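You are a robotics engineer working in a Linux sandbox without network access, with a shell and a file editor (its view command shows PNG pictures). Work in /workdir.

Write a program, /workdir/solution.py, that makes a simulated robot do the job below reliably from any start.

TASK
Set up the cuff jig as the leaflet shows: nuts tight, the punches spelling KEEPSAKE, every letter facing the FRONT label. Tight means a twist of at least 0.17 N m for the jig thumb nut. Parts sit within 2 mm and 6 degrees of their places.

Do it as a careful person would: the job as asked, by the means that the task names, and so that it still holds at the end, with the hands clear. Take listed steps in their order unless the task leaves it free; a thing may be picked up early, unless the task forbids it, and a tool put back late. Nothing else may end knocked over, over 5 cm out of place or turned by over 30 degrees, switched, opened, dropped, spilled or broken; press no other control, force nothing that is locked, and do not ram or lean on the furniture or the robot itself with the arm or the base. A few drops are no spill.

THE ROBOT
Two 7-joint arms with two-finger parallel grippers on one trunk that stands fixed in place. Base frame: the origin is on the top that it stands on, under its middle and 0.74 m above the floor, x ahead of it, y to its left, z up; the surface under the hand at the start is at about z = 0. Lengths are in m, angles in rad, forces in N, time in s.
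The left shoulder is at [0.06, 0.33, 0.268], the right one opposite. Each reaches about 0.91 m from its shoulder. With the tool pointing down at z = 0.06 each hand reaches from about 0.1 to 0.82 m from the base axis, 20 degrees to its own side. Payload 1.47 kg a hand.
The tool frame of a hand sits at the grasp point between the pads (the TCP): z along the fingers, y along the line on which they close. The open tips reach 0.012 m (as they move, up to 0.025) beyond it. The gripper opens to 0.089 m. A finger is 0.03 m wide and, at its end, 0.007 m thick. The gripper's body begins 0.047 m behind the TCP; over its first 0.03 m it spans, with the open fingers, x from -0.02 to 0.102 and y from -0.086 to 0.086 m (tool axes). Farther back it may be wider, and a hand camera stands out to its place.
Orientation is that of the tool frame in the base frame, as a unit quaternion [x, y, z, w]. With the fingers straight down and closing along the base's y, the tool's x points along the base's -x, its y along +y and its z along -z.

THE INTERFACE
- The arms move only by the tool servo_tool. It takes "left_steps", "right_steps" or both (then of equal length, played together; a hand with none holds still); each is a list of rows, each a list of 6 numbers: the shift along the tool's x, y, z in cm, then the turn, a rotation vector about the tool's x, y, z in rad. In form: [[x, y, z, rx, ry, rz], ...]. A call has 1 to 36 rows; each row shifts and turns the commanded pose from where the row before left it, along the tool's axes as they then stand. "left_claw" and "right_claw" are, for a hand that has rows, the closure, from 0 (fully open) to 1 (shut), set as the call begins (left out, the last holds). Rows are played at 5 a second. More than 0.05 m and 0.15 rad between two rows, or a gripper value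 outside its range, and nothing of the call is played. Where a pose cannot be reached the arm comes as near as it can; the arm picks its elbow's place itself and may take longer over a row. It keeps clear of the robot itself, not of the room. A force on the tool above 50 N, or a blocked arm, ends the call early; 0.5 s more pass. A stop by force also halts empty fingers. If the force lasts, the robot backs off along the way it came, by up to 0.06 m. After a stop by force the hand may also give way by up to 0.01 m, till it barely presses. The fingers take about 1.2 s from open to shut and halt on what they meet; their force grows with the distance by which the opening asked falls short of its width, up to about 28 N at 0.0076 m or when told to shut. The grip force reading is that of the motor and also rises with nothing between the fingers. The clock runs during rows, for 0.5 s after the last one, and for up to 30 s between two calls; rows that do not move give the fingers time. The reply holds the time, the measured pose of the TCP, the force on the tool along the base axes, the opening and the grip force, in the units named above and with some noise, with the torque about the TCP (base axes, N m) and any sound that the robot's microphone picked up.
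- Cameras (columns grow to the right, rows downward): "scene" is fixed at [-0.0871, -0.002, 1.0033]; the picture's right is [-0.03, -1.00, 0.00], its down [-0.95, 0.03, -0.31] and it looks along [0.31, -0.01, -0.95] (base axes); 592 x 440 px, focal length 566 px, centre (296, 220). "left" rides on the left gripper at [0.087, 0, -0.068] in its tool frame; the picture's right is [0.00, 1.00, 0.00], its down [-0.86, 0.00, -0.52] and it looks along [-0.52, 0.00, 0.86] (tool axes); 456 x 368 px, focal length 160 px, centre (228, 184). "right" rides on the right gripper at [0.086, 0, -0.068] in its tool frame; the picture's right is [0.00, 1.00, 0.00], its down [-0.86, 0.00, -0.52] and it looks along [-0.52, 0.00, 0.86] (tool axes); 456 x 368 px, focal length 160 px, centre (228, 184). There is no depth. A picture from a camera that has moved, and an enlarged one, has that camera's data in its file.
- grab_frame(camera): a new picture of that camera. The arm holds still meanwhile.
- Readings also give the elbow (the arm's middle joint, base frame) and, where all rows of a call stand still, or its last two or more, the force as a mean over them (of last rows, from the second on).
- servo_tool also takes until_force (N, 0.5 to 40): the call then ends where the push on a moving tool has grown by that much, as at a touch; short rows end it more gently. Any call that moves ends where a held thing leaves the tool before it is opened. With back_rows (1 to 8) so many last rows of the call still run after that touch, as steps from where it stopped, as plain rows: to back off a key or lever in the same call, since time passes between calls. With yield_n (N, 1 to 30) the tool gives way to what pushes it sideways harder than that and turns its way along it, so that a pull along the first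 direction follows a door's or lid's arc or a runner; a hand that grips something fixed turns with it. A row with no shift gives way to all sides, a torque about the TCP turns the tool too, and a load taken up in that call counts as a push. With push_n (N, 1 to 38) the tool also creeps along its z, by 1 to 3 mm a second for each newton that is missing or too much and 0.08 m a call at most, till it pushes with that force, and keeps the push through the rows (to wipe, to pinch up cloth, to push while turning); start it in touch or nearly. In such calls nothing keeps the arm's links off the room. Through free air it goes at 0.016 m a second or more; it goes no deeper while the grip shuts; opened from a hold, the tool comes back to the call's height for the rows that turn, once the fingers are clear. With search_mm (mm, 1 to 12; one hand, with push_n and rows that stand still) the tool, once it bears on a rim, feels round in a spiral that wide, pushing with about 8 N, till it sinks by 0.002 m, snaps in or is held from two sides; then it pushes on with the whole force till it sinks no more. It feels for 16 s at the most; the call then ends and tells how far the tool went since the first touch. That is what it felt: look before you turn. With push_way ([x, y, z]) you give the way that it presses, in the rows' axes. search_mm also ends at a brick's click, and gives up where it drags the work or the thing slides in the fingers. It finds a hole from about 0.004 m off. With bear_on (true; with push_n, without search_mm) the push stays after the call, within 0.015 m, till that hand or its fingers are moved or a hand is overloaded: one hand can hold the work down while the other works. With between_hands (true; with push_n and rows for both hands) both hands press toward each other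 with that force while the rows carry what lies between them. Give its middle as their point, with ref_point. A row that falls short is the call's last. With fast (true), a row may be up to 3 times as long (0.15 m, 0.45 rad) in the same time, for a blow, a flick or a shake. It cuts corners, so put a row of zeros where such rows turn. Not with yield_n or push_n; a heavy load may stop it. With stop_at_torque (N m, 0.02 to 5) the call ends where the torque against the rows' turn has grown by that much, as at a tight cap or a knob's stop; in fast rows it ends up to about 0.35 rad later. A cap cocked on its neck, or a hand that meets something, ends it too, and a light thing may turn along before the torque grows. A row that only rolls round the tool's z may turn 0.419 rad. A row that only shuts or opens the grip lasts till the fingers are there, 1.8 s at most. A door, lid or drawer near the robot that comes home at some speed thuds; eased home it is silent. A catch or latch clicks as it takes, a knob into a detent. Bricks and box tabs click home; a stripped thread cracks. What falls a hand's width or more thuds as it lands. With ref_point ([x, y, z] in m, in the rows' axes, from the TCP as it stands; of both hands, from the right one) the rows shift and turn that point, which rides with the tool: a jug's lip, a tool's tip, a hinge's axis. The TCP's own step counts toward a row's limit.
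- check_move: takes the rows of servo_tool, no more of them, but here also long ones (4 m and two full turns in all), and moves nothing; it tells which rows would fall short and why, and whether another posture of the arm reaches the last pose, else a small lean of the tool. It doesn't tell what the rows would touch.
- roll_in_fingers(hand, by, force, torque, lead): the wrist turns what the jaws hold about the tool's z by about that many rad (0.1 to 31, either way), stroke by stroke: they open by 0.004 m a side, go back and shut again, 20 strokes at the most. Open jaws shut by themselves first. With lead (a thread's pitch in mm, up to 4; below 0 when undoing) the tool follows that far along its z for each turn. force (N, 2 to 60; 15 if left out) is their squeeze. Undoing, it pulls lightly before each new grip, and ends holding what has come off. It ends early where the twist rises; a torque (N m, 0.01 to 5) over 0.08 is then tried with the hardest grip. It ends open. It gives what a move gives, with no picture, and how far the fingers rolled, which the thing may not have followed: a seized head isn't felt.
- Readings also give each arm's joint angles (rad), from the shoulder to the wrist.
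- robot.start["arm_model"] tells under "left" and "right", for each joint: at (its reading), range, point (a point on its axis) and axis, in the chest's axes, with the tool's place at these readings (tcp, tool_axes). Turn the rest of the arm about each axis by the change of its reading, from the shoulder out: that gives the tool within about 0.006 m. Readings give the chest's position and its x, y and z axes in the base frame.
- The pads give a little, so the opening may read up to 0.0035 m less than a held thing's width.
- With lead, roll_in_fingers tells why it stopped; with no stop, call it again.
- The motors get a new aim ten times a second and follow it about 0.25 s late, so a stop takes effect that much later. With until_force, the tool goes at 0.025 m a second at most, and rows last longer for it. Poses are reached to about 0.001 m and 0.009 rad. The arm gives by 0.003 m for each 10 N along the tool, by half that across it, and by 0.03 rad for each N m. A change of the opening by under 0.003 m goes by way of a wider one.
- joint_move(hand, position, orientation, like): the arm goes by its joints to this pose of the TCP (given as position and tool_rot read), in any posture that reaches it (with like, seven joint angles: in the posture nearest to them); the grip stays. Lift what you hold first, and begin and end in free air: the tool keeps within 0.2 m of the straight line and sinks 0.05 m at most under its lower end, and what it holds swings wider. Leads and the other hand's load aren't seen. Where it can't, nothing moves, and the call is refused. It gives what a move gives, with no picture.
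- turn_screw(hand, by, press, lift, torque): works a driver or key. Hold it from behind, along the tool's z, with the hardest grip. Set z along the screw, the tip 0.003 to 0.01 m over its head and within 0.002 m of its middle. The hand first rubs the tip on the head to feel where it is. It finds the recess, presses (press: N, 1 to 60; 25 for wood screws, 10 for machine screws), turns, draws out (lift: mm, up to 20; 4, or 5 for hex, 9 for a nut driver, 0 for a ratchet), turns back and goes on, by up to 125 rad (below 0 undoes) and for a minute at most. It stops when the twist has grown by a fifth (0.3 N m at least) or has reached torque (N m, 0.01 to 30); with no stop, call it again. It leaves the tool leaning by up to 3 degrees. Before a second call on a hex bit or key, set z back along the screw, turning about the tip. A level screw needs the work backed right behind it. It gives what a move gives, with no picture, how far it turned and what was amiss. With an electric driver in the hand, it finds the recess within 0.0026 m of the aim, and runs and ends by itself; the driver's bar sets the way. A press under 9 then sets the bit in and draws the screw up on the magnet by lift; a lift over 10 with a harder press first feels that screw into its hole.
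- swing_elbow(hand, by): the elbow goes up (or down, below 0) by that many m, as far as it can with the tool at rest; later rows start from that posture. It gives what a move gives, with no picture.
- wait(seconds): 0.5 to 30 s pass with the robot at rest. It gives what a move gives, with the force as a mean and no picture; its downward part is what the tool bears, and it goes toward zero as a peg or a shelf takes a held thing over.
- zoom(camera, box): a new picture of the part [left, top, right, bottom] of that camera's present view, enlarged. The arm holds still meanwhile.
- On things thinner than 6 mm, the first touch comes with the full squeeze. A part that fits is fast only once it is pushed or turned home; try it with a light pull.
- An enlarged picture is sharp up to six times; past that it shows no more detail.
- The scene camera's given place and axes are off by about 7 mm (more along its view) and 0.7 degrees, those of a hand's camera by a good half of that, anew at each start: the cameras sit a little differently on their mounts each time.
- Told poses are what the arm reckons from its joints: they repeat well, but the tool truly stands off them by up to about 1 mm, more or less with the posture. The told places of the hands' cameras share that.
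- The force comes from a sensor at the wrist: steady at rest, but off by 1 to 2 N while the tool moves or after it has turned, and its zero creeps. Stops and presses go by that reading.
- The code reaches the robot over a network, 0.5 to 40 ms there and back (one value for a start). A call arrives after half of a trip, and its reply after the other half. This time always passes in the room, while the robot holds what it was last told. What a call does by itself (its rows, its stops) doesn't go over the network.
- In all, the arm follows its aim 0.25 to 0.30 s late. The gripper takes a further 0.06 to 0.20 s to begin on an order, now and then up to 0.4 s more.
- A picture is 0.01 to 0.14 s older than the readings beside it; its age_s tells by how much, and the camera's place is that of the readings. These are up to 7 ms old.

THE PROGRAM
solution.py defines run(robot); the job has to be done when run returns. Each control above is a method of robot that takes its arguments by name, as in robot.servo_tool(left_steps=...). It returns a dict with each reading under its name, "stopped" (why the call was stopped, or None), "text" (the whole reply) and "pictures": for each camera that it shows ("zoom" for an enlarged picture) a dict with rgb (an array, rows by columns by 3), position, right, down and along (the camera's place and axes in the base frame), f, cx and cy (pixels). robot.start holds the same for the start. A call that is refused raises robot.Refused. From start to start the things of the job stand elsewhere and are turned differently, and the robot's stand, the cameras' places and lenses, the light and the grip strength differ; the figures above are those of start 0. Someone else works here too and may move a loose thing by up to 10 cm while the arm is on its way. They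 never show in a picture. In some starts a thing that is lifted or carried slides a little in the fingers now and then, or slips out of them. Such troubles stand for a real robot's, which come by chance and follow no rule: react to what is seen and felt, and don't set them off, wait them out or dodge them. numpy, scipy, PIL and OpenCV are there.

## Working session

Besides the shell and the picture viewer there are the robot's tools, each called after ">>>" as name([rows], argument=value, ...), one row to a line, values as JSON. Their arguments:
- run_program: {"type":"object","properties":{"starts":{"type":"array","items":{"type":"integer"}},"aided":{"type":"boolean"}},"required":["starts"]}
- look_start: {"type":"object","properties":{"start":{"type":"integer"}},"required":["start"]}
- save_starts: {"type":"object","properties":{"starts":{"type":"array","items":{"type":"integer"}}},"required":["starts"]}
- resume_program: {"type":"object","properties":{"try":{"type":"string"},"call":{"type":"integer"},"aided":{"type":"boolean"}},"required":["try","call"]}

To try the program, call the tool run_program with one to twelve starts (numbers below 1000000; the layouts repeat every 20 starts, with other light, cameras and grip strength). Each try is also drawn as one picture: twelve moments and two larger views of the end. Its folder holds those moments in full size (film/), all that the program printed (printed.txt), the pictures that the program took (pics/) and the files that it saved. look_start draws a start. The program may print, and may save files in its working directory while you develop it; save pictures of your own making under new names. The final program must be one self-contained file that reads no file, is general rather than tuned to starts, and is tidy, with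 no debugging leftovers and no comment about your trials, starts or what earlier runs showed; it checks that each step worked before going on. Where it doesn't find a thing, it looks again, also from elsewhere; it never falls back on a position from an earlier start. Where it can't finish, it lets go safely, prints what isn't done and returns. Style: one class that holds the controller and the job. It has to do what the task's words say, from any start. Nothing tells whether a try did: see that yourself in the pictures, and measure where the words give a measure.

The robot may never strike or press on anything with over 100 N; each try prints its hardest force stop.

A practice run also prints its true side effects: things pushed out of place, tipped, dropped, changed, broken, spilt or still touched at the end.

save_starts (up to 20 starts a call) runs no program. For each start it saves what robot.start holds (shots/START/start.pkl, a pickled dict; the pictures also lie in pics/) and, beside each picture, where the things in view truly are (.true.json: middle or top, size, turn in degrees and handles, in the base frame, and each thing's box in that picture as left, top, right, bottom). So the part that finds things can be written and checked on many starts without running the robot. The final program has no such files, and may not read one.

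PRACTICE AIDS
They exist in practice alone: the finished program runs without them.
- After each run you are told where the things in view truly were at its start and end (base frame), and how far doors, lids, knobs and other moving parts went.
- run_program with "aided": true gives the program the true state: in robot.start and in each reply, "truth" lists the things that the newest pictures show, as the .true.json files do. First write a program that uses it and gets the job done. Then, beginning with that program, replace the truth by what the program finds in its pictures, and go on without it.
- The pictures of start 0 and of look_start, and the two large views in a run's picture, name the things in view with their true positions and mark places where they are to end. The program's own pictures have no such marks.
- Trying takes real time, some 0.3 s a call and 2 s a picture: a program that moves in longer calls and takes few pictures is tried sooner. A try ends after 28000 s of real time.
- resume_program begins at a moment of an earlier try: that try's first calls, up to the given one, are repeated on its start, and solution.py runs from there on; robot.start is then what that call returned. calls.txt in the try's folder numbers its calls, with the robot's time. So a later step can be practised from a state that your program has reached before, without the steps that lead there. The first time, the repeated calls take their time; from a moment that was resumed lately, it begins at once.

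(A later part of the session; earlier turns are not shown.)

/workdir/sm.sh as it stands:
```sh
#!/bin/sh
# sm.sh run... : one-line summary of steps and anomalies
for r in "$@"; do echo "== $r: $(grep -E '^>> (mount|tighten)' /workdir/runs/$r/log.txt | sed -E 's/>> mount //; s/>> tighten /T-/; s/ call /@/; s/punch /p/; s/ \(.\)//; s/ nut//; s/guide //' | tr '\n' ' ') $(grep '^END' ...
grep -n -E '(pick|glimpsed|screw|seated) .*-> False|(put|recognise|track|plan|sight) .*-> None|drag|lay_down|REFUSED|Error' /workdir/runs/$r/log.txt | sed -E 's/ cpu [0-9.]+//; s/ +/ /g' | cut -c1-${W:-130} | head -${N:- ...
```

>>> run_program(starts=[23,24,26,27,29,34,36,38], aided=true)

```text
start 23: the program ran to its end; ended at 177 s after 86 calls; force stops 0; side effects: none; picture: runs/016_start23/film.png
truly, at the start (base frame, m): copper cuff blank middle [0.335, -0.12, 0.021], turned -90.0 degrees; blue guide bar middle [0.438, -0.333, 0.01], turned -89.0 degrees; cuff punch middle [0.26, 0.113, 0.047], turned -90.0 degrees; cuff punch middle [0.2, 0.147, 0.047], turned -90.0 degrees; cuff punch middle [0.26, 0.045, 0.047], turned -90.0 degrees; cuff punch middle [0.2, 0.079, 0.047], turned -90.0 degrees; cuff punch middle [0.26, 0.147, 0.047], turned -90.0 degrees; cuff punch middle [0.2, 0.113, 0.047], turned -90.0 degrees; cuff punch middle [0.2, 0.045, 0.047], turned -90.0 degrees; cuff punch middle [0.26, 0.079, 0.047], turned -90.0 degrees; jig thumb nut middle [0.232, -0.266, 0.015], turned -105.0 degrees; jig thumb nut middle [0.218, -0.345, 0.015], turned 103.0 degrees; cuff jig leaflet middle [0.546, -0.118, 0.133], turned -89.0 degrees; grey work board middle [0.275, -0.12, 0.015], turned -90.0 degrees; cuff jig middle [0.2, -0.12, 0.042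], turned -90.0 degrees
truly, at the end (base frame, m): copper cuff blank middle [0.335, -0.12, 0.021], turned -90.0 degrees; blue guide bar middle [0.438, -0.333, 0.01], turned -89.0 degrees; cuff punch middle [0.26, 0.113, 0.047], turned -90.0 degrees; cuff punch middle [0.2, 0.147, 0.047], turned -90.0 degrees; cuff punch middle [0.26, 0.045, 0.047], turned -90.0 degrees; cuff punch middle [0.2, 0.079, 0.047], turned -90.0 degrees; cuff punch middle [0.26, 0.147, 0.047], turned -90.0 degrees; cuff punch middle [0.2, 0.113, 0.047], turned -90.0 degrees; cuff punch middle [0.2, 0.045, 0.047], turned -90.0 degrees; cuff punch middle [0.26, 0.079, 0.047], turned -90.0 degrees; jig thumb nut middle [0.232, -0.266, 0.015], turned -105.0 degrees; jig thumb nut middle [0.218, -0.345, 0.015], turned 103.0 degrees; cuff jig middle [0.2, -0.12, 0.042], turned -90.0 degrees; grey work board middle [0.275, -0.12, 0.015], turned -90.0 degrees; cuff jig leaflet middle [0.546, -0.118, 0.133], turned -89.0 degrees
Stopped: the blank lies where the hands can't get at it. Not done: mount blank, mount guide bar, mount left nut, mount right nut, tighten left nut, tighten right nut, mount punch 1 (K), mount punch 2 (E), mount punch 3 (E), mount punch 4 (P), mount punch 5 (S), mount punch 6 (A), mount punch 7 (K), mount punch 8 (E)

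start 24: the program ran to its end; ended at 1227 s after 526 calls; force stops 0; side effects: none; picture: runs/016_start24/film.png
truly, at the start (base frame, m): copper cuff blank middle [0.335, -0.12, 0.021], turned -90.0 degrees; blue guide bar middle [0.313, -0.315, 0.018], turned -76.0 degrees; cuff punch middle [0.26, 0.113, 0.047], turned -90.0 degrees; cuff punch middle [0.2, 0.147, 0.047], turned -90.0 degrees; cuff punch middle [0.26, 0.045, 0.047], turned -90.0 degrees; cuff punch middle [0.2, 0.079, 0.047], turned -90.0 degrees; cuff punch middle [0.26, 0.147, 0.047], turned -90.0 degrees; cuff punch middle [0.2, 0.113, 0.047], turned -90.0 degrees; cuff punch middle [0.2, 0.045, 0.047], turned -90.0 degrees; cuff punch middle [0.26, 0.079, 0.047], turned -90.0 degrees; jig thumb nut middle [0.235, -0.29, 0.015], turned -90.0 degrees; jig thumb nut middle [0.235, -0.355, 0.015], turned -90.0 degrees; cuff jig leaflet middle [0.537, -0.082, 0.133], turned -91.0 degrees; grey work board middle [0.275, -0.12, 0.015], turned -90.0 degrees; cuff jig middle [0.2, -0.12, 0.042], turned -90.0 degrees
truly, at the end (base frame, m): copper cuff blank middle [0.2, -0.12, 0.036], turned 90.0 degrees; blue guide bar middle [0.199, -0.12, 0.052], turned -90.0 degrees; cuff punch middle [0.2, -0.156, 0.072], turned -90.0 degrees; cuff punch middle [0.2, -0.169, 0.072], turned -90.0 degrees; cuff punch middle [0.199, -0.085, 0.072], turned -89.0 degrees; cuff punch middle [0.199, -0.113, 0.072], turned -90.0 degrees; cuff punch middle [0.199, -0.127, 0.072], turned -89.0 degrees; cuff punch middle [0.199, -0.142, 0.072], turned -90.0 degrees; cuff punch middle [0.2, -0.071, 0.072], turned -90.0 degrees; cuff punch middle [0.2, -0.099, 0.072], turned -90.0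 degrees; jig thumb nut middle [0.2, -0.212, 0.069], turned -80.0 degrees; jig thumb nut middle [0.2, -0.028, 0.069], turned 85.0 degrees; cuff jig middle [0.2, -0.12, 0.042], turned -90.0 degrees; grey work board middle [0.275, -0.12, 0.015], turned -90.0 degrees; cuff jig leaflet middle [0.537, -0.082, 0.133], turned -91.0 degrees

start 26: the program ran to its end; ended at 1073 s after 459 calls; force stops 0; side effects: none; picture: runs/016_start26/film.png
truly, at the start (base frame, m): copper cuff blank middle [0.335, -0.12, 0.021], turned -90.0 degrees; blue guide bar middle [0.394, -0.346, 0.026], turned 101.0 degrees; cuff punch middle [0.26, 0.113, 0.047], turned -90.0 degrees; cuff punch middle [0.2, 0.147, 0.047], turned -90.0 degrees; cuff punch middle [0.26, 0.045, 0.047], turned -90.0 degrees; cuff punch middle [0.2, 0.079, 0.047], turned -90.0 degrees; cuff punch middle [0.26, 0.147, 0.047], turned -90.0 degrees; cuff punch middle [0.2, 0.113, 0.047], turned -90.0 degrees; cuff punch middle [0.2, 0.045, 0.047], turned -90.0 degrees; cuff punch middle [0.26, 0.079, 0.047], turned -90.0 degrees; jig thumb nut middle [0.235, -0.29, 0.015], turned -90.0 degrees; jig thumb nut middle [0.235, -0.355, 0.015], turned -90.0 degrees; cuff jig leaflet middle [0.542, -0.12, 0.133], turned -90.0 degrees; grey work board middle [0.275, -0.12, 0.015], turned -90.0 degrees; cuff jig middle [0.2, -0.12, 0.042], turned -90.0 degrees
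truly, at the end (base frame, m): copper cuff blank middle [0.2, -0.12, 0.036], turned 90.0 degrees; blue guide bar middle [0.2, -0.12, 0.052], turned 90.0 degrees; cuff punch middle [0.2, -0.155, 0.072], turned -90.0 degrees; cuff punch middle [0.2, -0.169, 0.072], turned -90.0 degrees; cuff punch middle [0.2, -0.085, 0.072], turned -90.0 degrees; cuff punch middle [0.2, -0.113, 0.072], turned -91.0 degrees; cuff punch middle [0.2, -0.127, 0.072], turned -91.0 degrees; cuff punch middle [0.2, -0.141, 0.072], turned -90.0 degrees; cuff punch middle [0.2, -0.071, 0.072], turned -90.0 degrees; cuff punch middle [0.2, -0.099, 0.072], turned -90.0 degrees; jig thumb nut middle [0.2, -0.212, 0.069], turned -58.0 degrees; jig thumb nut middle [0.2, -0.028, 0.069], turned -26.0 degrees; cuff jig middle [0.2, -0.12, 0.042], turned -90.0 degrees; grey work board middle [0.275, -0.12, 0.015], turned -90.0 degrees; cuff jig leaflet middle [0.542, -0.12, 0.133], turned -90.0 degrees

start 27: the program ran to its end; ended at 1134 s after 488 calls; force stops 0; side effects: none; picture: runs/016_start27/film.png
truly, at the start (base frame, m): copper cuff blank middle [0.335, -0.12, 0.021], turned -90.0 degrees; blue guide bar middle [0.38, -0.408, 0.018], turned -2.0 degrees; cuff punch middle [0.26, 0.113, 0.047], turned -90.0 degrees; cuff punch middle [0.2, 0.147, 0.047], turned -90.0 degrees; cuff punch middle [0.26, 0.045, 0.047], turned -90.0 degrees; cuff punch middle [0.2, 0.079, 0.047], turned -90.0 degrees; cuff punch middle [0.26, 0.147, 0.047], turned -90.0 degrees; cuff punch middle [0.2, 0.113, 0.047], turned -90.0 degrees; cuff punch middle [0.2, 0.045, 0.047], turned -90.0 degrees; cuff punch middle [0.26, 0.079, 0.047], turned -90.0 degrees; jig thumb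 nut middle [0.245, -0.257, 0.015], turned -178.0 degrees; jig thumb nut middle [0.235, -0.355, 0.015], turned -90.0 degrees; cuff jig leaflet middle [0.544, -0.13, 0.133], turned -92.0 degrees; grey work board middle [0.275, -0.12, 0.015], turned -90.0 degrees; cuff jig middle [0.2, -0.12, 0.042], turned -90.0 degrees
truly, at the end (base frame, m): copper cuff blank middle [0.2, -0.12, 0.036], turned 90.0 degrees; blue guide bar middle [0.2, -0.12, 0.052], turned -90.0 degrees; cuff punch middle [0.2, -0.155, 0.072], turned -90.0 degrees; cuff punch middle [0.199, -0.169, 0.072], turned -90.0 degrees; cuff punch middle [0.199, -0.085, 0.072], turned -90.0 degrees; cuff punch middle [0.199, -0.113, 0.072], turned -90.0 degrees; cuff punch middle [0.199, -0.127, 0.072], turned -90.0 degrees; cuff punch middle [0.2, -0.141, 0.072], turned -90.0 degrees; cuff punch middle [0.199, -0.071, 0.072], turned -91.0 degrees; cuff punch middle [0.2, -0.099, 0.072], turned -90.0 degrees; jig thumb nut middle [0.2, -0.028, 0.069], turned 8.0 degrees; jig thumb nut middle [0.2, -0.212, 0.069], turned -43.0 degrees; cuff jig middle [0.2, -0.12, 0.042], turned -90.0 degrees; grey work board middle [0.275, -0.12, 0.015], turned -90.0 degrees; cuff jig leaflet middle [0.544, -0.13, 0.133], turned -92.0 degrees

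start 29: the program ran to its end; ended at 1018 s after 432 calls; force stops 0; side effects: none; picture: runs/016_start29/film.png
truly, at the start (base frame, m): copper cuff blank middle [0.335, -0.12, 0.021], turned -90.0 degrees; blue guide bar middle [0.315, -0.414, 0.018], turned 8.0 degrees; cuff punch middle [0.26, 0.113, 0.047], turned -90.0 degrees; cuff punch middle [0.2, 0.147, 0.047], turned -90.0 degrees; cuff punch middle [0.26, 0.045, 0.047], turned -90.0 degrees; cuff punch middle [0.2, 0.079, 0.047], turned -90.0 degrees; cuff punch middle [0.26, 0.147, 0.047], turned -90.0 degrees; cuff punch middle [0.2, 0.113, 0.047], turned -90.0 degrees; cuff punch middle [0.2, 0.045, 0.047], turned -90.0 degrees; cuff punch middle [0.26, 0.079, 0.047], turned -90.0 degrees; jig thumb nut middle [0.235, -0.29, 0.015], turned -90.0 degrees; jig thumb nut middle [0.218, -0.351, 0.015], turned 128.0 degrees; cuff jig leaflet middle [0.54, -0.117, 0.133], turned -91.0 degrees; grey work board middle [0.275, -0.12, 0.015], turned -90.0 degrees; cuff jig middle [0.2, -0.12, 0.042], turned -90.0 degrees
truly, at the end (base frame, m): copper cuff blank middle [0.2, -0.12, 0.036], turned 90.0 degrees; blue guide bar middle [0.199, -0.12, 0.052], turned -90.0 degrees; cuff punch middle [0.199, -0.155, 0.072], turned -91.0 degrees; cuff punch middle [0.199, -0.169, 0.072], turned -90.0 degrees; cuff punch middle [0.199, -0.085, 0.072], turned -90.0 degrees; cuff punch middle [0.199, -0.113, 0.072], turned -91.0 degrees; cuff punch middle [0.199, -0.127, 0.072], turned -90.0 degrees; cuff punch middle [0.199, -0.141, 0.072], turned -90.0 degrees; cuff punch middle [0.2, -0.071, 0.072], turned -90.0 degrees; cuff punch middle [0.199, -0.099, 0.072], turned -90.0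 degrees; jig thumb nut middle [0.199, -0.212, 0.069], turned -106.0 degrees; jig thumb nut middle [0.2, -0.028, 0.069], turned 22.0 degrees; cuff jig middle [0.199, -0.12, 0.042], turned -90.0 degrees; grey work board middle [0.275, -0.12, 0.015], turned -90.0 degrees; cuff jig leaflet middle [0.54, -0.117, 0.133], turned -91.0 degrees

start 34: the program ran to its end; ended at 1090 s after 486 calls; force stops 0; side effects: none; picture: runs/016_start34/film.png
truly, at the start (base frame, m): copper cuff blank middle [0.335, -0.12, 0.021], turned -90.0 degrees; blue guide bar middle [0.387, -0.369, 0.026], turned 179.0 degrees; cuff punch middle [0.26, 0.113, 0.047], turned -90.0 degrees; cuff punch middle [0.2, 0.147, 0.047], turned -90.0 degrees; cuff punch middle [0.26, 0.045, 0.047], turned -90.0 degrees; cuff punch middle [0.2, 0.079, 0.047], turned -90.0 degrees; cuff punch middle [0.26, 0.147, 0.047], turned -90.0 degrees; cuff punch middle [0.2, 0.113, 0.047], turned -90.0 degrees; cuff punch middle [0.2, 0.045, 0.047], turned -90.0 degrees; cuff punch middle [0.26, 0.079, 0.047], turned -90.0 degrees; jig thumb nut middle [0.235, -0.29, 0.015], turned -90.0 degrees; jig thumb nut middle [0.235, -0.355, 0.015], turned -90.0 degrees; cuff jig leaflet middle [0.542, -0.12, 0.133], turned -90.0 degrees; grey work board middle [0.275, -0.12, 0.015], turned -90.0 degrees; cuff jig middle [0.2, -0.12, 0.042], turned -90.0 degrees
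truly, at the end (base frame, m): copper cuff blank middle [0.2, -0.119, 0.036], turned 90.0 degrees; blue guide bar middle [0.2, -0.119, 0.052], turned 90.0 degrees; cuff punch middle [0.2, -0.154, 0.072], turned -90.0 degrees; cuff punch middle [0.2, -0.168, 0.072], turned -90.0 degrees; cuff punch middle [0.2, -0.084, 0.072], turned -90.0 degrees; cuff punch middle [0.2, -0.112, 0.072], turned -90.0 degrees; cuff punch middle [0.2, -0.126, 0.072], turned -90.0 degrees; cuff punch middle [0.2, -0.14, 0.072], turned -90.0 degrees; cuff punch middle [0.2, -0.07, 0.072], turned -90.0 degrees; cuff punch middle [0.2, -0.098, 0.072], turned -90.0 degrees; jig thumb nut middle [0.2, -0.028, 0.069], turned 118.0 degrees; jig thumb nut middle [0.2, -0.212, 0.069], turned -76.0 degrees; cuff jig middle [0.2, -0.12, 0.042], turned -90.0 degrees; grey work board middle [0.275, -0.12, 0.015], turned -90.0 degrees; cuff jig leaflet middle [0.542, -0.12, 0.133], turned -90.0 degrees

start 36: the program ran to its end; ended at 1091 s after 463 calls; force stops 0; side effects: none; picture: runs/016_start36/film.png
truly, at the start (base frame, m): copper cuff blank middle [0.335, -0.12, 0.021], turned -90.0 degrees; blue guide bar middle [0.399, -0.369, 0.026], turned 178.0 degrees; cuff punch middle [0.26, 0.113, 0.047], turned -90.0 degrees; cuff punch middle [0.2, 0.147, 0.047], turned -90.0 degrees; cuff punch middle [0.26, 0.045, 0.047], turned -90.0 degrees; cuff punch middle [0.2, 0.079, 0.047], turned -90.0 degrees; cuff punch middle [0.26, 0.147, 0.047], turned -90.0 degrees; cuff punch middle [0.2, 0.113, 0.047], turned -90.0 degrees; cuff punch middle [0.2, 0.045, 0.047], turned -90.0 degrees; cuff punch middle [0.26, 0.079, 0.047], turned -90.0 degrees; jig thumb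 nut middle [0.244, -0.266, 0.015], turned 39.0 degrees; jig thumb nut middle [0.235, -0.355, 0.015], turned -90.0 degrees; cuff jig leaflet middle [0.541, -0.102, 0.133], turned -89.0 degrees; grey work board middle [0.275, -0.12, 0.015], turned -90.0 degrees; cuff jig middle [0.2, -0.12, 0.042], turned -90.0 degrees
truly, at the end (base frame, m): copper cuff blank middle [0.2, -0.119, 0.036], turned 90.0 degrees; blue guide bar middle [0.2, -0.119, 0.052], turned 90.0 degrees; cuff punch middle [0.2, -0.155, 0.072], turned -90.0 degrees; cuff punch middle [0.2, -0.169, 0.072], turned -91.0 degrees; cuff punch middle [0.201, -0.085, 0.072], turned -90.0 degrees; cuff punch middle [0.201, -0.112, 0.072], turned -91.0 degrees; cuff punch middle [0.201, -0.126, 0.072], turned -90.0 degrees; cuff punch middle [0.2, -0.141, 0.072], turned -90.0 degrees; cuff punch middle [0.201, -0.07, 0.072], turned -90.0 degrees; cuff punch middle [0.201, -0.099, 0.072], turned -91.0 degrees; jig thumb nut middle [0.2, -0.028, 0.069], turned 33.0 degrees; jig thumb nut middle [0.2, -0.212, 0.069], turned -87.0 degrees; cuff jig middle [0.2, -0.12, 0.042], turned -90.0 degrees; grey work board middle [0.275, -0.12, 0.015], turned -90.0 degrees; cuff jig leaflet middle [0.541, -0.102, 0.133], turned -89.0 degrees

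start 38: the program ran to its end; ended at 1409 s after 658 calls; force stops 0; side effects: none; picture: runs/016_start38/film.png
truly, at the start (base frame, m): copper cuff blank middle [0.335, -0.12, 0.021], turned -90.0 degrees; blue guide bar middle [0.4, -0.388, 0.018], turned 173.0 degrees; cuff punch middle [0.26, 0.113, 0.047], turned -90.0 degrees; cuff punch middle [0.2, 0.147, 0.047], turned -90.0 degrees; cuff punch middle [0.26, 0.045, 0.047], turned -90.0 degrees; cuff punch middle [0.2, 0.079, 0.047], turned -90.0 degrees; cuff punch middle [0.26, 0.147, 0.047], turned -90.0 degrees; cuff punch middle [0.2, 0.113, 0.047], turned -90.0 degrees; cuff punch middle [0.2, 0.045, 0.047], turned -90.0 degrees; cuff punch middle [0.26, 0.079, 0.047], turned -90.0 degrees; jig thumb nut middle [0.247, -0.28, 0.015], turned -91.0 degrees; jig thumb nut middle [0.235, -0.355, 0.015], turned -90.0 degrees; cuff jig leaflet middle [0.542, -0.107, 0.133], turned -91.0 degrees; grey work board middle [0.275, -0.12, 0.015], turned -90.0 degrees; cuff jig middle [0.2, -0.12, 0.042], turned -90.0 degrees
truly, at the end (base frame, m): copper cuff blank middle [0.2, -0.12, 0.036], turned -90.0 degrees; blue guide bar middle [0.2, -0.12, 0.052], turned 90.0 degrees; cuff punch middle [0.2, -0.155, 0.072], turned -90.0 degrees; cuff punch middle [0.2, -0.169, 0.072], turned -90.0 degrees; cuff punch middle [0.201, -0.086, 0.072], turned -91.0 degrees; cuff punch middle [0.2, -0.114, 0.072], turned -90.0 degrees; cuff punch middle [0.2, -0.128, 0.072], turned -90.0 degrees; cuff punch middle [0.2, -0.141, 0.072], turned -90.0 degrees; cuff punch middle [0.201, -0.071, 0.072], turned -90.0 degrees; cuff punch middle [0.201, -0.1, 0.072], turned -90.0 degrees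; jig thumb nut middle [0.2, -0.212, 0.069], turned -118.0 degrees; jig thumb nut middle [0.2, -0.028, 0.069], turned 126.0 degrees; cuff jig middle [0.2, -0.12, 0.042], turned -90.0 degrees; grey work board middle [0.275, -0.12, 0.015], turned -90.0 degrees; cuff jig leaflet middle [0.542, -0.107, 0.133], turned -91.0 degrees
```

```bash
cd /workdir && ls && ls runs && ./sm.sh $(ls runs | grep 016_)
```

```text
base.py
build.sh
cal.pkl
dv.py
e1.py
ed.py
geo.py
kin.py
lg.sh
m2.py
m3.py
m_jig.py
mkres.py
mont.py
off.py
par.pkl
pics
pk.py
rp.py
runs
shots
sm.sh
solution.py
src
src_v1
src_v2
start0
t1.py
t2.py
t_bar.py
t_cal.py
t_det.py
t_fing.py
t_let.py
t_pun.py
t_shape.py
v
002_start0
003_start3
004_start1
005_start1
006_start10
006_start12
006_start17
006_start28
006_start3
006_start5
007_start15
007_start3
007_start5
008_start0
008_start1
008_start10
009_start0
010_start0
011_start0
012_start0
013_start0
013_start1
013_start10
013_start12
013_start15
013_start17
013_start3
013_start5
014_start10
014_start20
014_start21
014_start22
014_start25
014_start31
014_start32
014_start33
015_start22
016_start23
016_start24
016_start26
016_start27
016_start29
016_start34
016_start36
016_start38
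== 016_start23: blank@75  END 176.7 [('blank', False), ('guide bar', False), ('left nu
93: plan blank -> None 
94: plan blank -> None 
95: plan_drag blank -> None 
107: plan blank -> None 
108: plan blank -> None 
109: plan_drag blank -> None 
== 016_start24: blank@69 bar@97 bar@124 left@158 right@186 T-left@210 T-right@250 p1@291 p2@316 p3@340 p4@366 p5@383 p6@400 p6@429 p7@446 p8@463 p8@491  END 1227.0 [] [np.True_, np.True_]
139: track guide bar -> None [0.18] 
140: pick guide bar -> False 
168: seated guide bar -> False [ 99.1 104.5 -34.8 -0. 0.1 12.1]
497: glimpsed punch 2 (E) -> False 
544: glimpsed punch 3 (E) -> False 
645: put punch 6 (A) -> None 
667: seated punch 6 (A) -> False [-220. 60.2 -24.5 0. 0. -179.8]
677: seated punch 6 (A) -> False [-220.8 60.4 -24.9 0.1 0.1 -179. ]
767: put punch 8 (E) -> None 
787: seated punch 8 (E) -> False [-316.3 0.6 -24.5 -0. -0. 0. ]
798: seated punch 8 (E) -> False [-316.8 0. -24.8 0.2 -0.2 -1.6]
== 016_start26: blank@79 bar@110 left@145 right@172 T-left@198 T-right@237 p1@278 p2@304 p3@330 p4@355 p5@371 p6@389 p7@407 p8@424  END 1073.4 [] [np.True_, np.True_]
89: recognise blank -> None 
477: glimpsed punch 2 (E) -> False 
524: glimpsed punch 3 (E) -> False 
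== 016_start27: blank@73 bar@104 left@143 right@168 T-left@197 T-right@236 p1@275 p2@301 p2@336 p3@359 p4@383 p5@399 p6@417 p7@435 p8@453  END 1134.5 [] [np.True_, np.True_]
74: recognise right nut -> None 
459: put punch 2 (E) -> None 
462: seated punch 2 (E) -> False [-130.1 60.2 -43.9 0.4 -0.8 -0.5]
494: seated punch 2 (E) -> False [-130.4 60.4 -24.5 0.1 -0.1 0.6]
527: glimpsed punch 2 (E) -> False 
572: glimpsed punch 3 (E) -> False 
== 016_start29: blank@69 bar@98 left@133 right@157 T-left@183 T-right@221 p1@262 p2@287 p3@311 p4@328 p5@345 p6@363 p7@380 p8@397  END 1018.0 [] [np.True_, np.True_]
458: glimpsed punch 2 (E) -> False 
== 016_start34: blank@73 bar@104 left@142 right@173 T-left@200 T-right@239 p1@280 p2@306 p3@323 p4@342 p5@362 p5@396 p6@412 p7@433 p8@450  END 1090.5 [] [np.True_, np.True_]
573: put punch 5 (S) -> None 
576: seated punch 5 (S) -> False [-273.4 60.7 -43.6 0.1 -0.4 0.9]
617: seated punch 5 (S) -> False [-272.6 59.9 -24.6 -0.1 -0. -0.5]
== 016_start36: blank@67 bar@96 left@130 right@158 right@192 T-left@218 T-right@256 p1@299 p2@324 p3@342 p4@359 p5@376 p6@394 p7@411 p8@428  END 1090.9 [] [np.True_, np.True_]
244: put right nut -> None 
278: seated right nut -> False [144. 33.6 -61. -0. 0. -85.6]
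== 016_start38: blank@73 bar@103 bar@200 left@266 right@294 T-left@318 T-right@355 p1@398 p2@424 p3@441 p4@465 p5@481 p6@498 p7@516 p8@540 p8@584 p8@617  END 1408.9 [] [np.True_, np.True_]
246: put guide bar -> None 
284: seated guide bar -> False [108.7 84.4 -34.8 -0. 0.1 0.1]
303: track jig -> None [0.0] 
313: recognise jig -> None 
326: recognise jig -> None 
688: glimpsed punch 3 (E) -> False 
838: glimpsed punch 7 (K) -> False 
865: put punch 8 (E) -> None 
868: seated punch 8 (E) -> False [-107.5 27.8 -43.4 0.8 -0.3 0.3]
877: recognise punch 8 (E) -> None [None, None, None, None, None, None, 0.78, 0.78, 0.78, 0.74, 0.74, 0.74, 0.74, 0.74] 
930: seated punch 8 (E) -> False [-156.9 69.2 -58.8 -75.8 -64.7 -75.6]
947: track rack -> None [0.28] 
```

```bash
cd /workdir && cat src/a_geo.py && cat build.sh sm.sh lg.sh
```

```text
"""Set up the cuff jig: blank, guide bar, two tight thumb nuts, punches that spell KEEPSAKE.

Lengths are in mm, turns in degrees, poses are 4x4 matrices in the base frame.  Things are
found by matching the edges of their shapes in pictures of the working hand's camera.
"""
from functools import cache
from itertools import chain, combinations, islice, product
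from types import SimpleNamespace as Record

import cv2
import numpy as np
from numpy.linalg import inv, norm
from scipy.optimize import least_squares
from scipy.spatial.transform import Rotation

WORD = "KEEPSAKE"
TWIST = 0.25  # N m, safely over the 0.17 N m that counts as tight
UP = np.array([0.0, 0.0, 1.0])
SIDES = (-1, 1)


# ---------------------------------------------------------------- poses

def frame(shift=(0, 0, 0), turn=(0, 0, 0)):
    """Pose, or stack of poses, from a shift and a rotation vector."""
    shift, turn = np.broadcast_arrays(np.asarray(shift, float), np.radians(turn))
    pose = np.tile(np.eye(4), shift.shape[:-1] + (1, 1))
    axes = Rotation.from_rotvec(turn.reshape(-1, 3).copy()).as_matrix()
    pose[..., :3, :3] = axes.reshape(shift.shape + (3,))
    pose[..., :3, 3] = shift
    return pose


def yawed(degrees):
    return frame(turn=np.multiply.outer(degrees, UP))


def raised(pose, height):
    return frame(UP * height) @ pose


def placed(pose, points):
    """Points (n x 3) given in a pose's frame, for one pose or a stack."""
    return np.asarray(points, float) @ pose[..., :3, :3].swapaxes(-1, -2) + pose[..., None, :3, 3]


def turn_of(pose):
    return Rotation.from_matrix(pose[..., :3, :3]).as_rotvec(degrees=True)


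def apart(a, b):
    """Distance and angle between two poses."""
    return norm(a[..., :3, 3] - b[..., :3, 3], axis=-1), norm(turn_of(inv(a) @ b), axis=-1)


def second(pair):
    return pair[1]


def unit(vectors):
    return vectors / (norm(vectors, axis=-1, keepdims=True) + 1e-12)


def along(start, end):
    """Frame at start with its x towards end and its y level."""
    pose = frame(start)
    x = unit(np.subtract(end, start))
    y = unit(np.cross(UP + [0, 1e-6, 0], x))
    pose[..., :3, :3] = np.stack([x, y, np.cross(x, y)], -1)
    return pose


def downward(position, yaw, pitch=0):
    """Tool pose with the fingers down; a positive pitch turns the camera more downward."""
    return frame(position, UP * yaw) @ frame(turn=[0, 180 + pitch, 0])


# ---------------------------------------------------------------- shapes

def line(a, b, step=3.0):
    """Samples (point, direction) of a straight edge."""
    a, b = np.array(a, float), np.array(b, float)
    count = int(np.clip(norm(b - a) / step, 3, 24))
    share = (np.arange(count)[:, None] + 1) / (count + 1)
    return np.c_[a + share * (b - a), np.tile(unit(b - a), (count, 1))]


def loop(corners, step=3.0):
    return np.vstack([line(a, b, step) for a, b in zip(corners, np.roll(corners, 1, 0))])


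def square(x, half_x, half_y, z):
    return np.array([[x + i * half_x, j * half_y, z] for i, j in ((-1, -1), (1, -1), (1, 1), (-1, 1))])


def circle(x, radius, z):
    angle = np.linspace(0, 2 * np.pi, int(8 + 2 * radius), endpoint=False)
    cos, sin, zero = np.cos(angle), np.sin(angle), 0 * angle
    return np.c_[x + radius * cos, radius * sin, z + zero, -sin, cos, zero]


def corners_of(box):
    return np.array(list(product(*box)))


def edges_of(box):
    return [(a, b) for a, b in combinations(corners_of(box), 2) if np.sum(a != b) == 1]


def skin(box, step=3.0):
    """Points all over the faces of a box."""
    axes = [np.linspace(low, high, int((high - low) / step) + 2) for low, high in box]
    grid = np.stack(np.meshgrid(*axes), -1).reshape(-1, 3)
    return grid[(grid[..., None] == np.array(box)).any((1, 2))]


def as_boxes(rows):
    return np.sort(np.array(rows, float).reshape(-1, 3, 2))


def make_shape(colour, boxes=(), rounds=(), marks=(), step=3.0):
    """A solid of boxes (x0, x1, y0, y1, z0, z1) and upright cylinders (x, radius, z0, z1)."""
    boxes = as_boxes(boxes)
    edges = [line(a, b, step) for box in boxes for a, b in edges_of(box)]
    edges += [circle(x, radius, z) for x, radius, *ends in rounds for z in ends]
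    points = [skin(box) for box in boxes]
    points += [circle(x, radius, z)[:, :3] for x, radius, *ends in rounds for z in np.linspace(*ends, 8)]
    points = np.vstack(points + [mark[:, :3] for mark in marks])
    return Record(colour=colour, boxes=boxes, rounds=rounds, edges=np.vstack(edges + list(marks)),
                  points=points, bounds=np.c_[points.min(0), points.max(0)])


# The jig's x runs along the word, its y away from the FRONT label, its z up from its foot.
STUDS = (-92, 92)
SLOTS = 14 * (np.arange(len(WORD)) - 3.5)
RACK_STANDS = frame(list(product((-51, -17, 17, 51), (-30, 30), [39])))
JIG = make_shape(
    "steel",
    [(-107.6, 107.6, -29.5, 29.5, 0, 17.5), (-76, 76, -6.7, 6.7, 17.4, 27)]
    + [(76 * s, 81 * s, -12.5, 12.5, 17.4, 31) for s in SIDES]
    + [(64 * s, 76 * s, 8.75 * t, 12.5 * t, 17.4, 31) for s in SIDES for t in SIDES],
    [(x, 10, 17.5, 33.5) for x in STUDS] + [(x, 3, 33.5, 66) for x in STUDS],
    [circle(x, 2, 67) for x in STUDS])
RACK = make_shape("wood", [(-74.2, 74.2, -53.2, 53.2, 0, 22)])
BLANK = make_shape("copper", [(-75, 75, -8, 8, -1, 1)])
BAR = make_shape(
    "blue", [(-106, 106, -13, 13, -10, 10)],
    marks=[circle(x, 3.7, 10 * s) for x in STUDS for s in SIDES]
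    + [loop(square(x, 5.35, 5.35, 10 * s)) for x in SLOTS for s in SIDES])
CHAMFERS = make_shape("blue", marks=[loop(square(x, 6.6, 6.6, 10)) for x in SLOTS])
NUT = make_shape("brass", rounds=[(0, 11.75, -2, 7), (0, 7, -7, -2)],
                 marks=[circle(0, 3.25, 7 * s) for s in SIDES])
PUNCH = make_shape(
    "dark", [(-4.9, 4.9, -4.9, 4.9, -26.8, 35)], step=2.0,
    marks=[loop(square(0, 3.3, 3.3, -35))]
    + [line(a, b) for a, b in zip(square(0, 3.3, 3.3, -35), square(0, 4.9, 4.9, -26.8))])


def fingertip(opening):
    """How far the finger tips reach beyond the TCP."""
    return np.sqrt(55 ** 2 - (opening / 2 - 8.935) ** 2) - 30.04


def hand_boxes(opening):
    """The hand in its tool frame: finger plates, their backs, links, body and, last, the camera."""
    half, tip = opening / 2, fingertip(opening)
    return as_boxes(
        [(-16, 16, s * half, s * (half + 7), tip - 60, tip) for s in SIDES]
        + [(-11, 11, s * half, s * (half + 14.5), tip - 60, tip - 7) for s in SIDES]
        + [(-16, 16, s * half, s * max(half + 42, 64), -60, tip - 45) for s in SIDES]
        + [(-40, 42, -72, 72, -140, -46), (-48, 48, -48, 48, -260, -140), (30, 120, -25, 25, -160, -52)])


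def finger_shape(opening):
    """Edges of the finger plates that the hand's own camera sees."""
    ends = [((15, 1.5, -1.6), (15, 7, -1.6), 0.7), ((15, 7.55, -2), (15, 7.7, -16), 1.5),
            ((-14, 0.35, -1), (14, 0.35, -1), 2), ((-14, 0, -1), (-14, -0.5, -30), 2)]
    corner = np.array([0, opening / 2, fingertip(opening)])
    edges = [line((corner + a) * [1, s, 1], (corner + b) * [1, s, 1], step) for a, b, step in ends for s in SIDES]
    return make_shape("dark", marks=edges)


# The camera's nominal place in the tool frame; its axes are right, down and along the view.
MOUNT = frame([86.6, 0, -67.4], [0, -31.165, 0]) @ yawed(90)


def blocked(points, eye, boxes, rounds=(), slack=0.2):
    """Which points are hidden from the eye by the solids, each shrunk by the slack."""
    ray = eye - points
    ray = np.where(abs(ray) < 1e-9, 1e-9, ray)
    hidden = np.zeros(len(points), bool)
    for box in boxes:
        a, b = (box[:, 0] + slack - points) / ray, (box[:, 1] - slack - points) / ray
        hidden |= np.minimum(a, b).max(1).clip(0) < np.maximum(a, b).min(1).clip(max=1)
    for x, radius, low, high in rounds:
        offset, length = points[:, :2] - [x, 0], (ray[:, :2] ** 2).sum(1)
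        middle = -(offset * ray[:, :2]).sum(1) / length
        spread = np.sqrt((middle ** 2 - ((offset ** 2).sum(1) - (radius - slack) ** 2) / length).clip(0))
        a, b = (low + slack - points[:, 2]) / ray[:, 2], (high - slack - points[:, 2]) / ray[:, 2]
        enter = np.maximum(middle - spread, np.minimum(a, b)).clip(0)
        hidden |= enter < np.minimum(middle + spread, np.maximum(a, b))
    return hidden


def screened(points, eye, scene):
    """Which points are hidden from the eye by any (shape, pose) of the scene."""
    hidden = np.zeros(len(points), bool)
    for shape, pose in scene:
        local = placed(inv(pose), np.vstack([points, eye]))
        hidden |= blocked(local[:-1], local[-1], shape.boxes, shape.rounds)
    return hidden


def distance_to(boxes, points):
    """Distance of points (... x 3) from the nearest box; negative inside."""
    result = np.full(points.shape[:-1], np.inf)
    for box in boxes:
        beyond = abs(points - box.mean(1)) - np.ptp(box, axis=1) / 2
        result = np.minimum(result, beyond.max(-1))
    return result


#!/bin/sh
# build.sh final | dev [scenario file]
cd /workdir
cat src/a_geo.py src/b_vis.py src/c_plan.py src/d_job.py > solution.py
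[ "$1" = dev ] && cat src/z_dev.py $2 >> solution.py
python3 -c "import time;t=time.time();import solution;print('import ok',round(time.time()-t,1))"
#!/bin/sh
# sm.sh run... : one-line summary of steps and anomalies
for r in "$@"; do echo "== $r: $(grep -E '^>> (mount|tighten)' /workdir/runs/$r/log.txt | sed -E 's/>> mount //; s/>> tighten /T-/; s/ call /@/; s/punch /p/; s/ \(.\)//; s/ nut//; s/guide //' | tr '\n' ' ') $(grep '^END' /workdir/runs/$r/log.txt | cut -c1-60)"
grep -n -E '(pick|glimpsed|screw|seated) .*-> False|(put|recognise|track|plan|sight) .*-> None|drag|lay_down|REFUSED|Error' /workdir/runs/$r/log.txt | sed -E 's/ cpu [0-9.]+//; s/ +/ /g' | cut -c1-${W:-130} | head -${N:-12}; done
#!/bin/sh
# lg.sh run from-pattern [to-pattern] : condensed log
sed -n "/$2/,/${3:-^END}/p" /workdir/runs/$1/log.txt | grep -v -E "zoom$" | sed -E 's/ cpu [0-9.]+//; s/ +/ /g; s/array//g; s/\{.head pan, tilt.: \[[^]]*\]//; s/ T \[[^]]*\] q \[[^]]*\]//; s/stopped in row ([0-9]+) \(([a-z]+) hand\): the force on the tool changed.*/TOUCH \1/'
```

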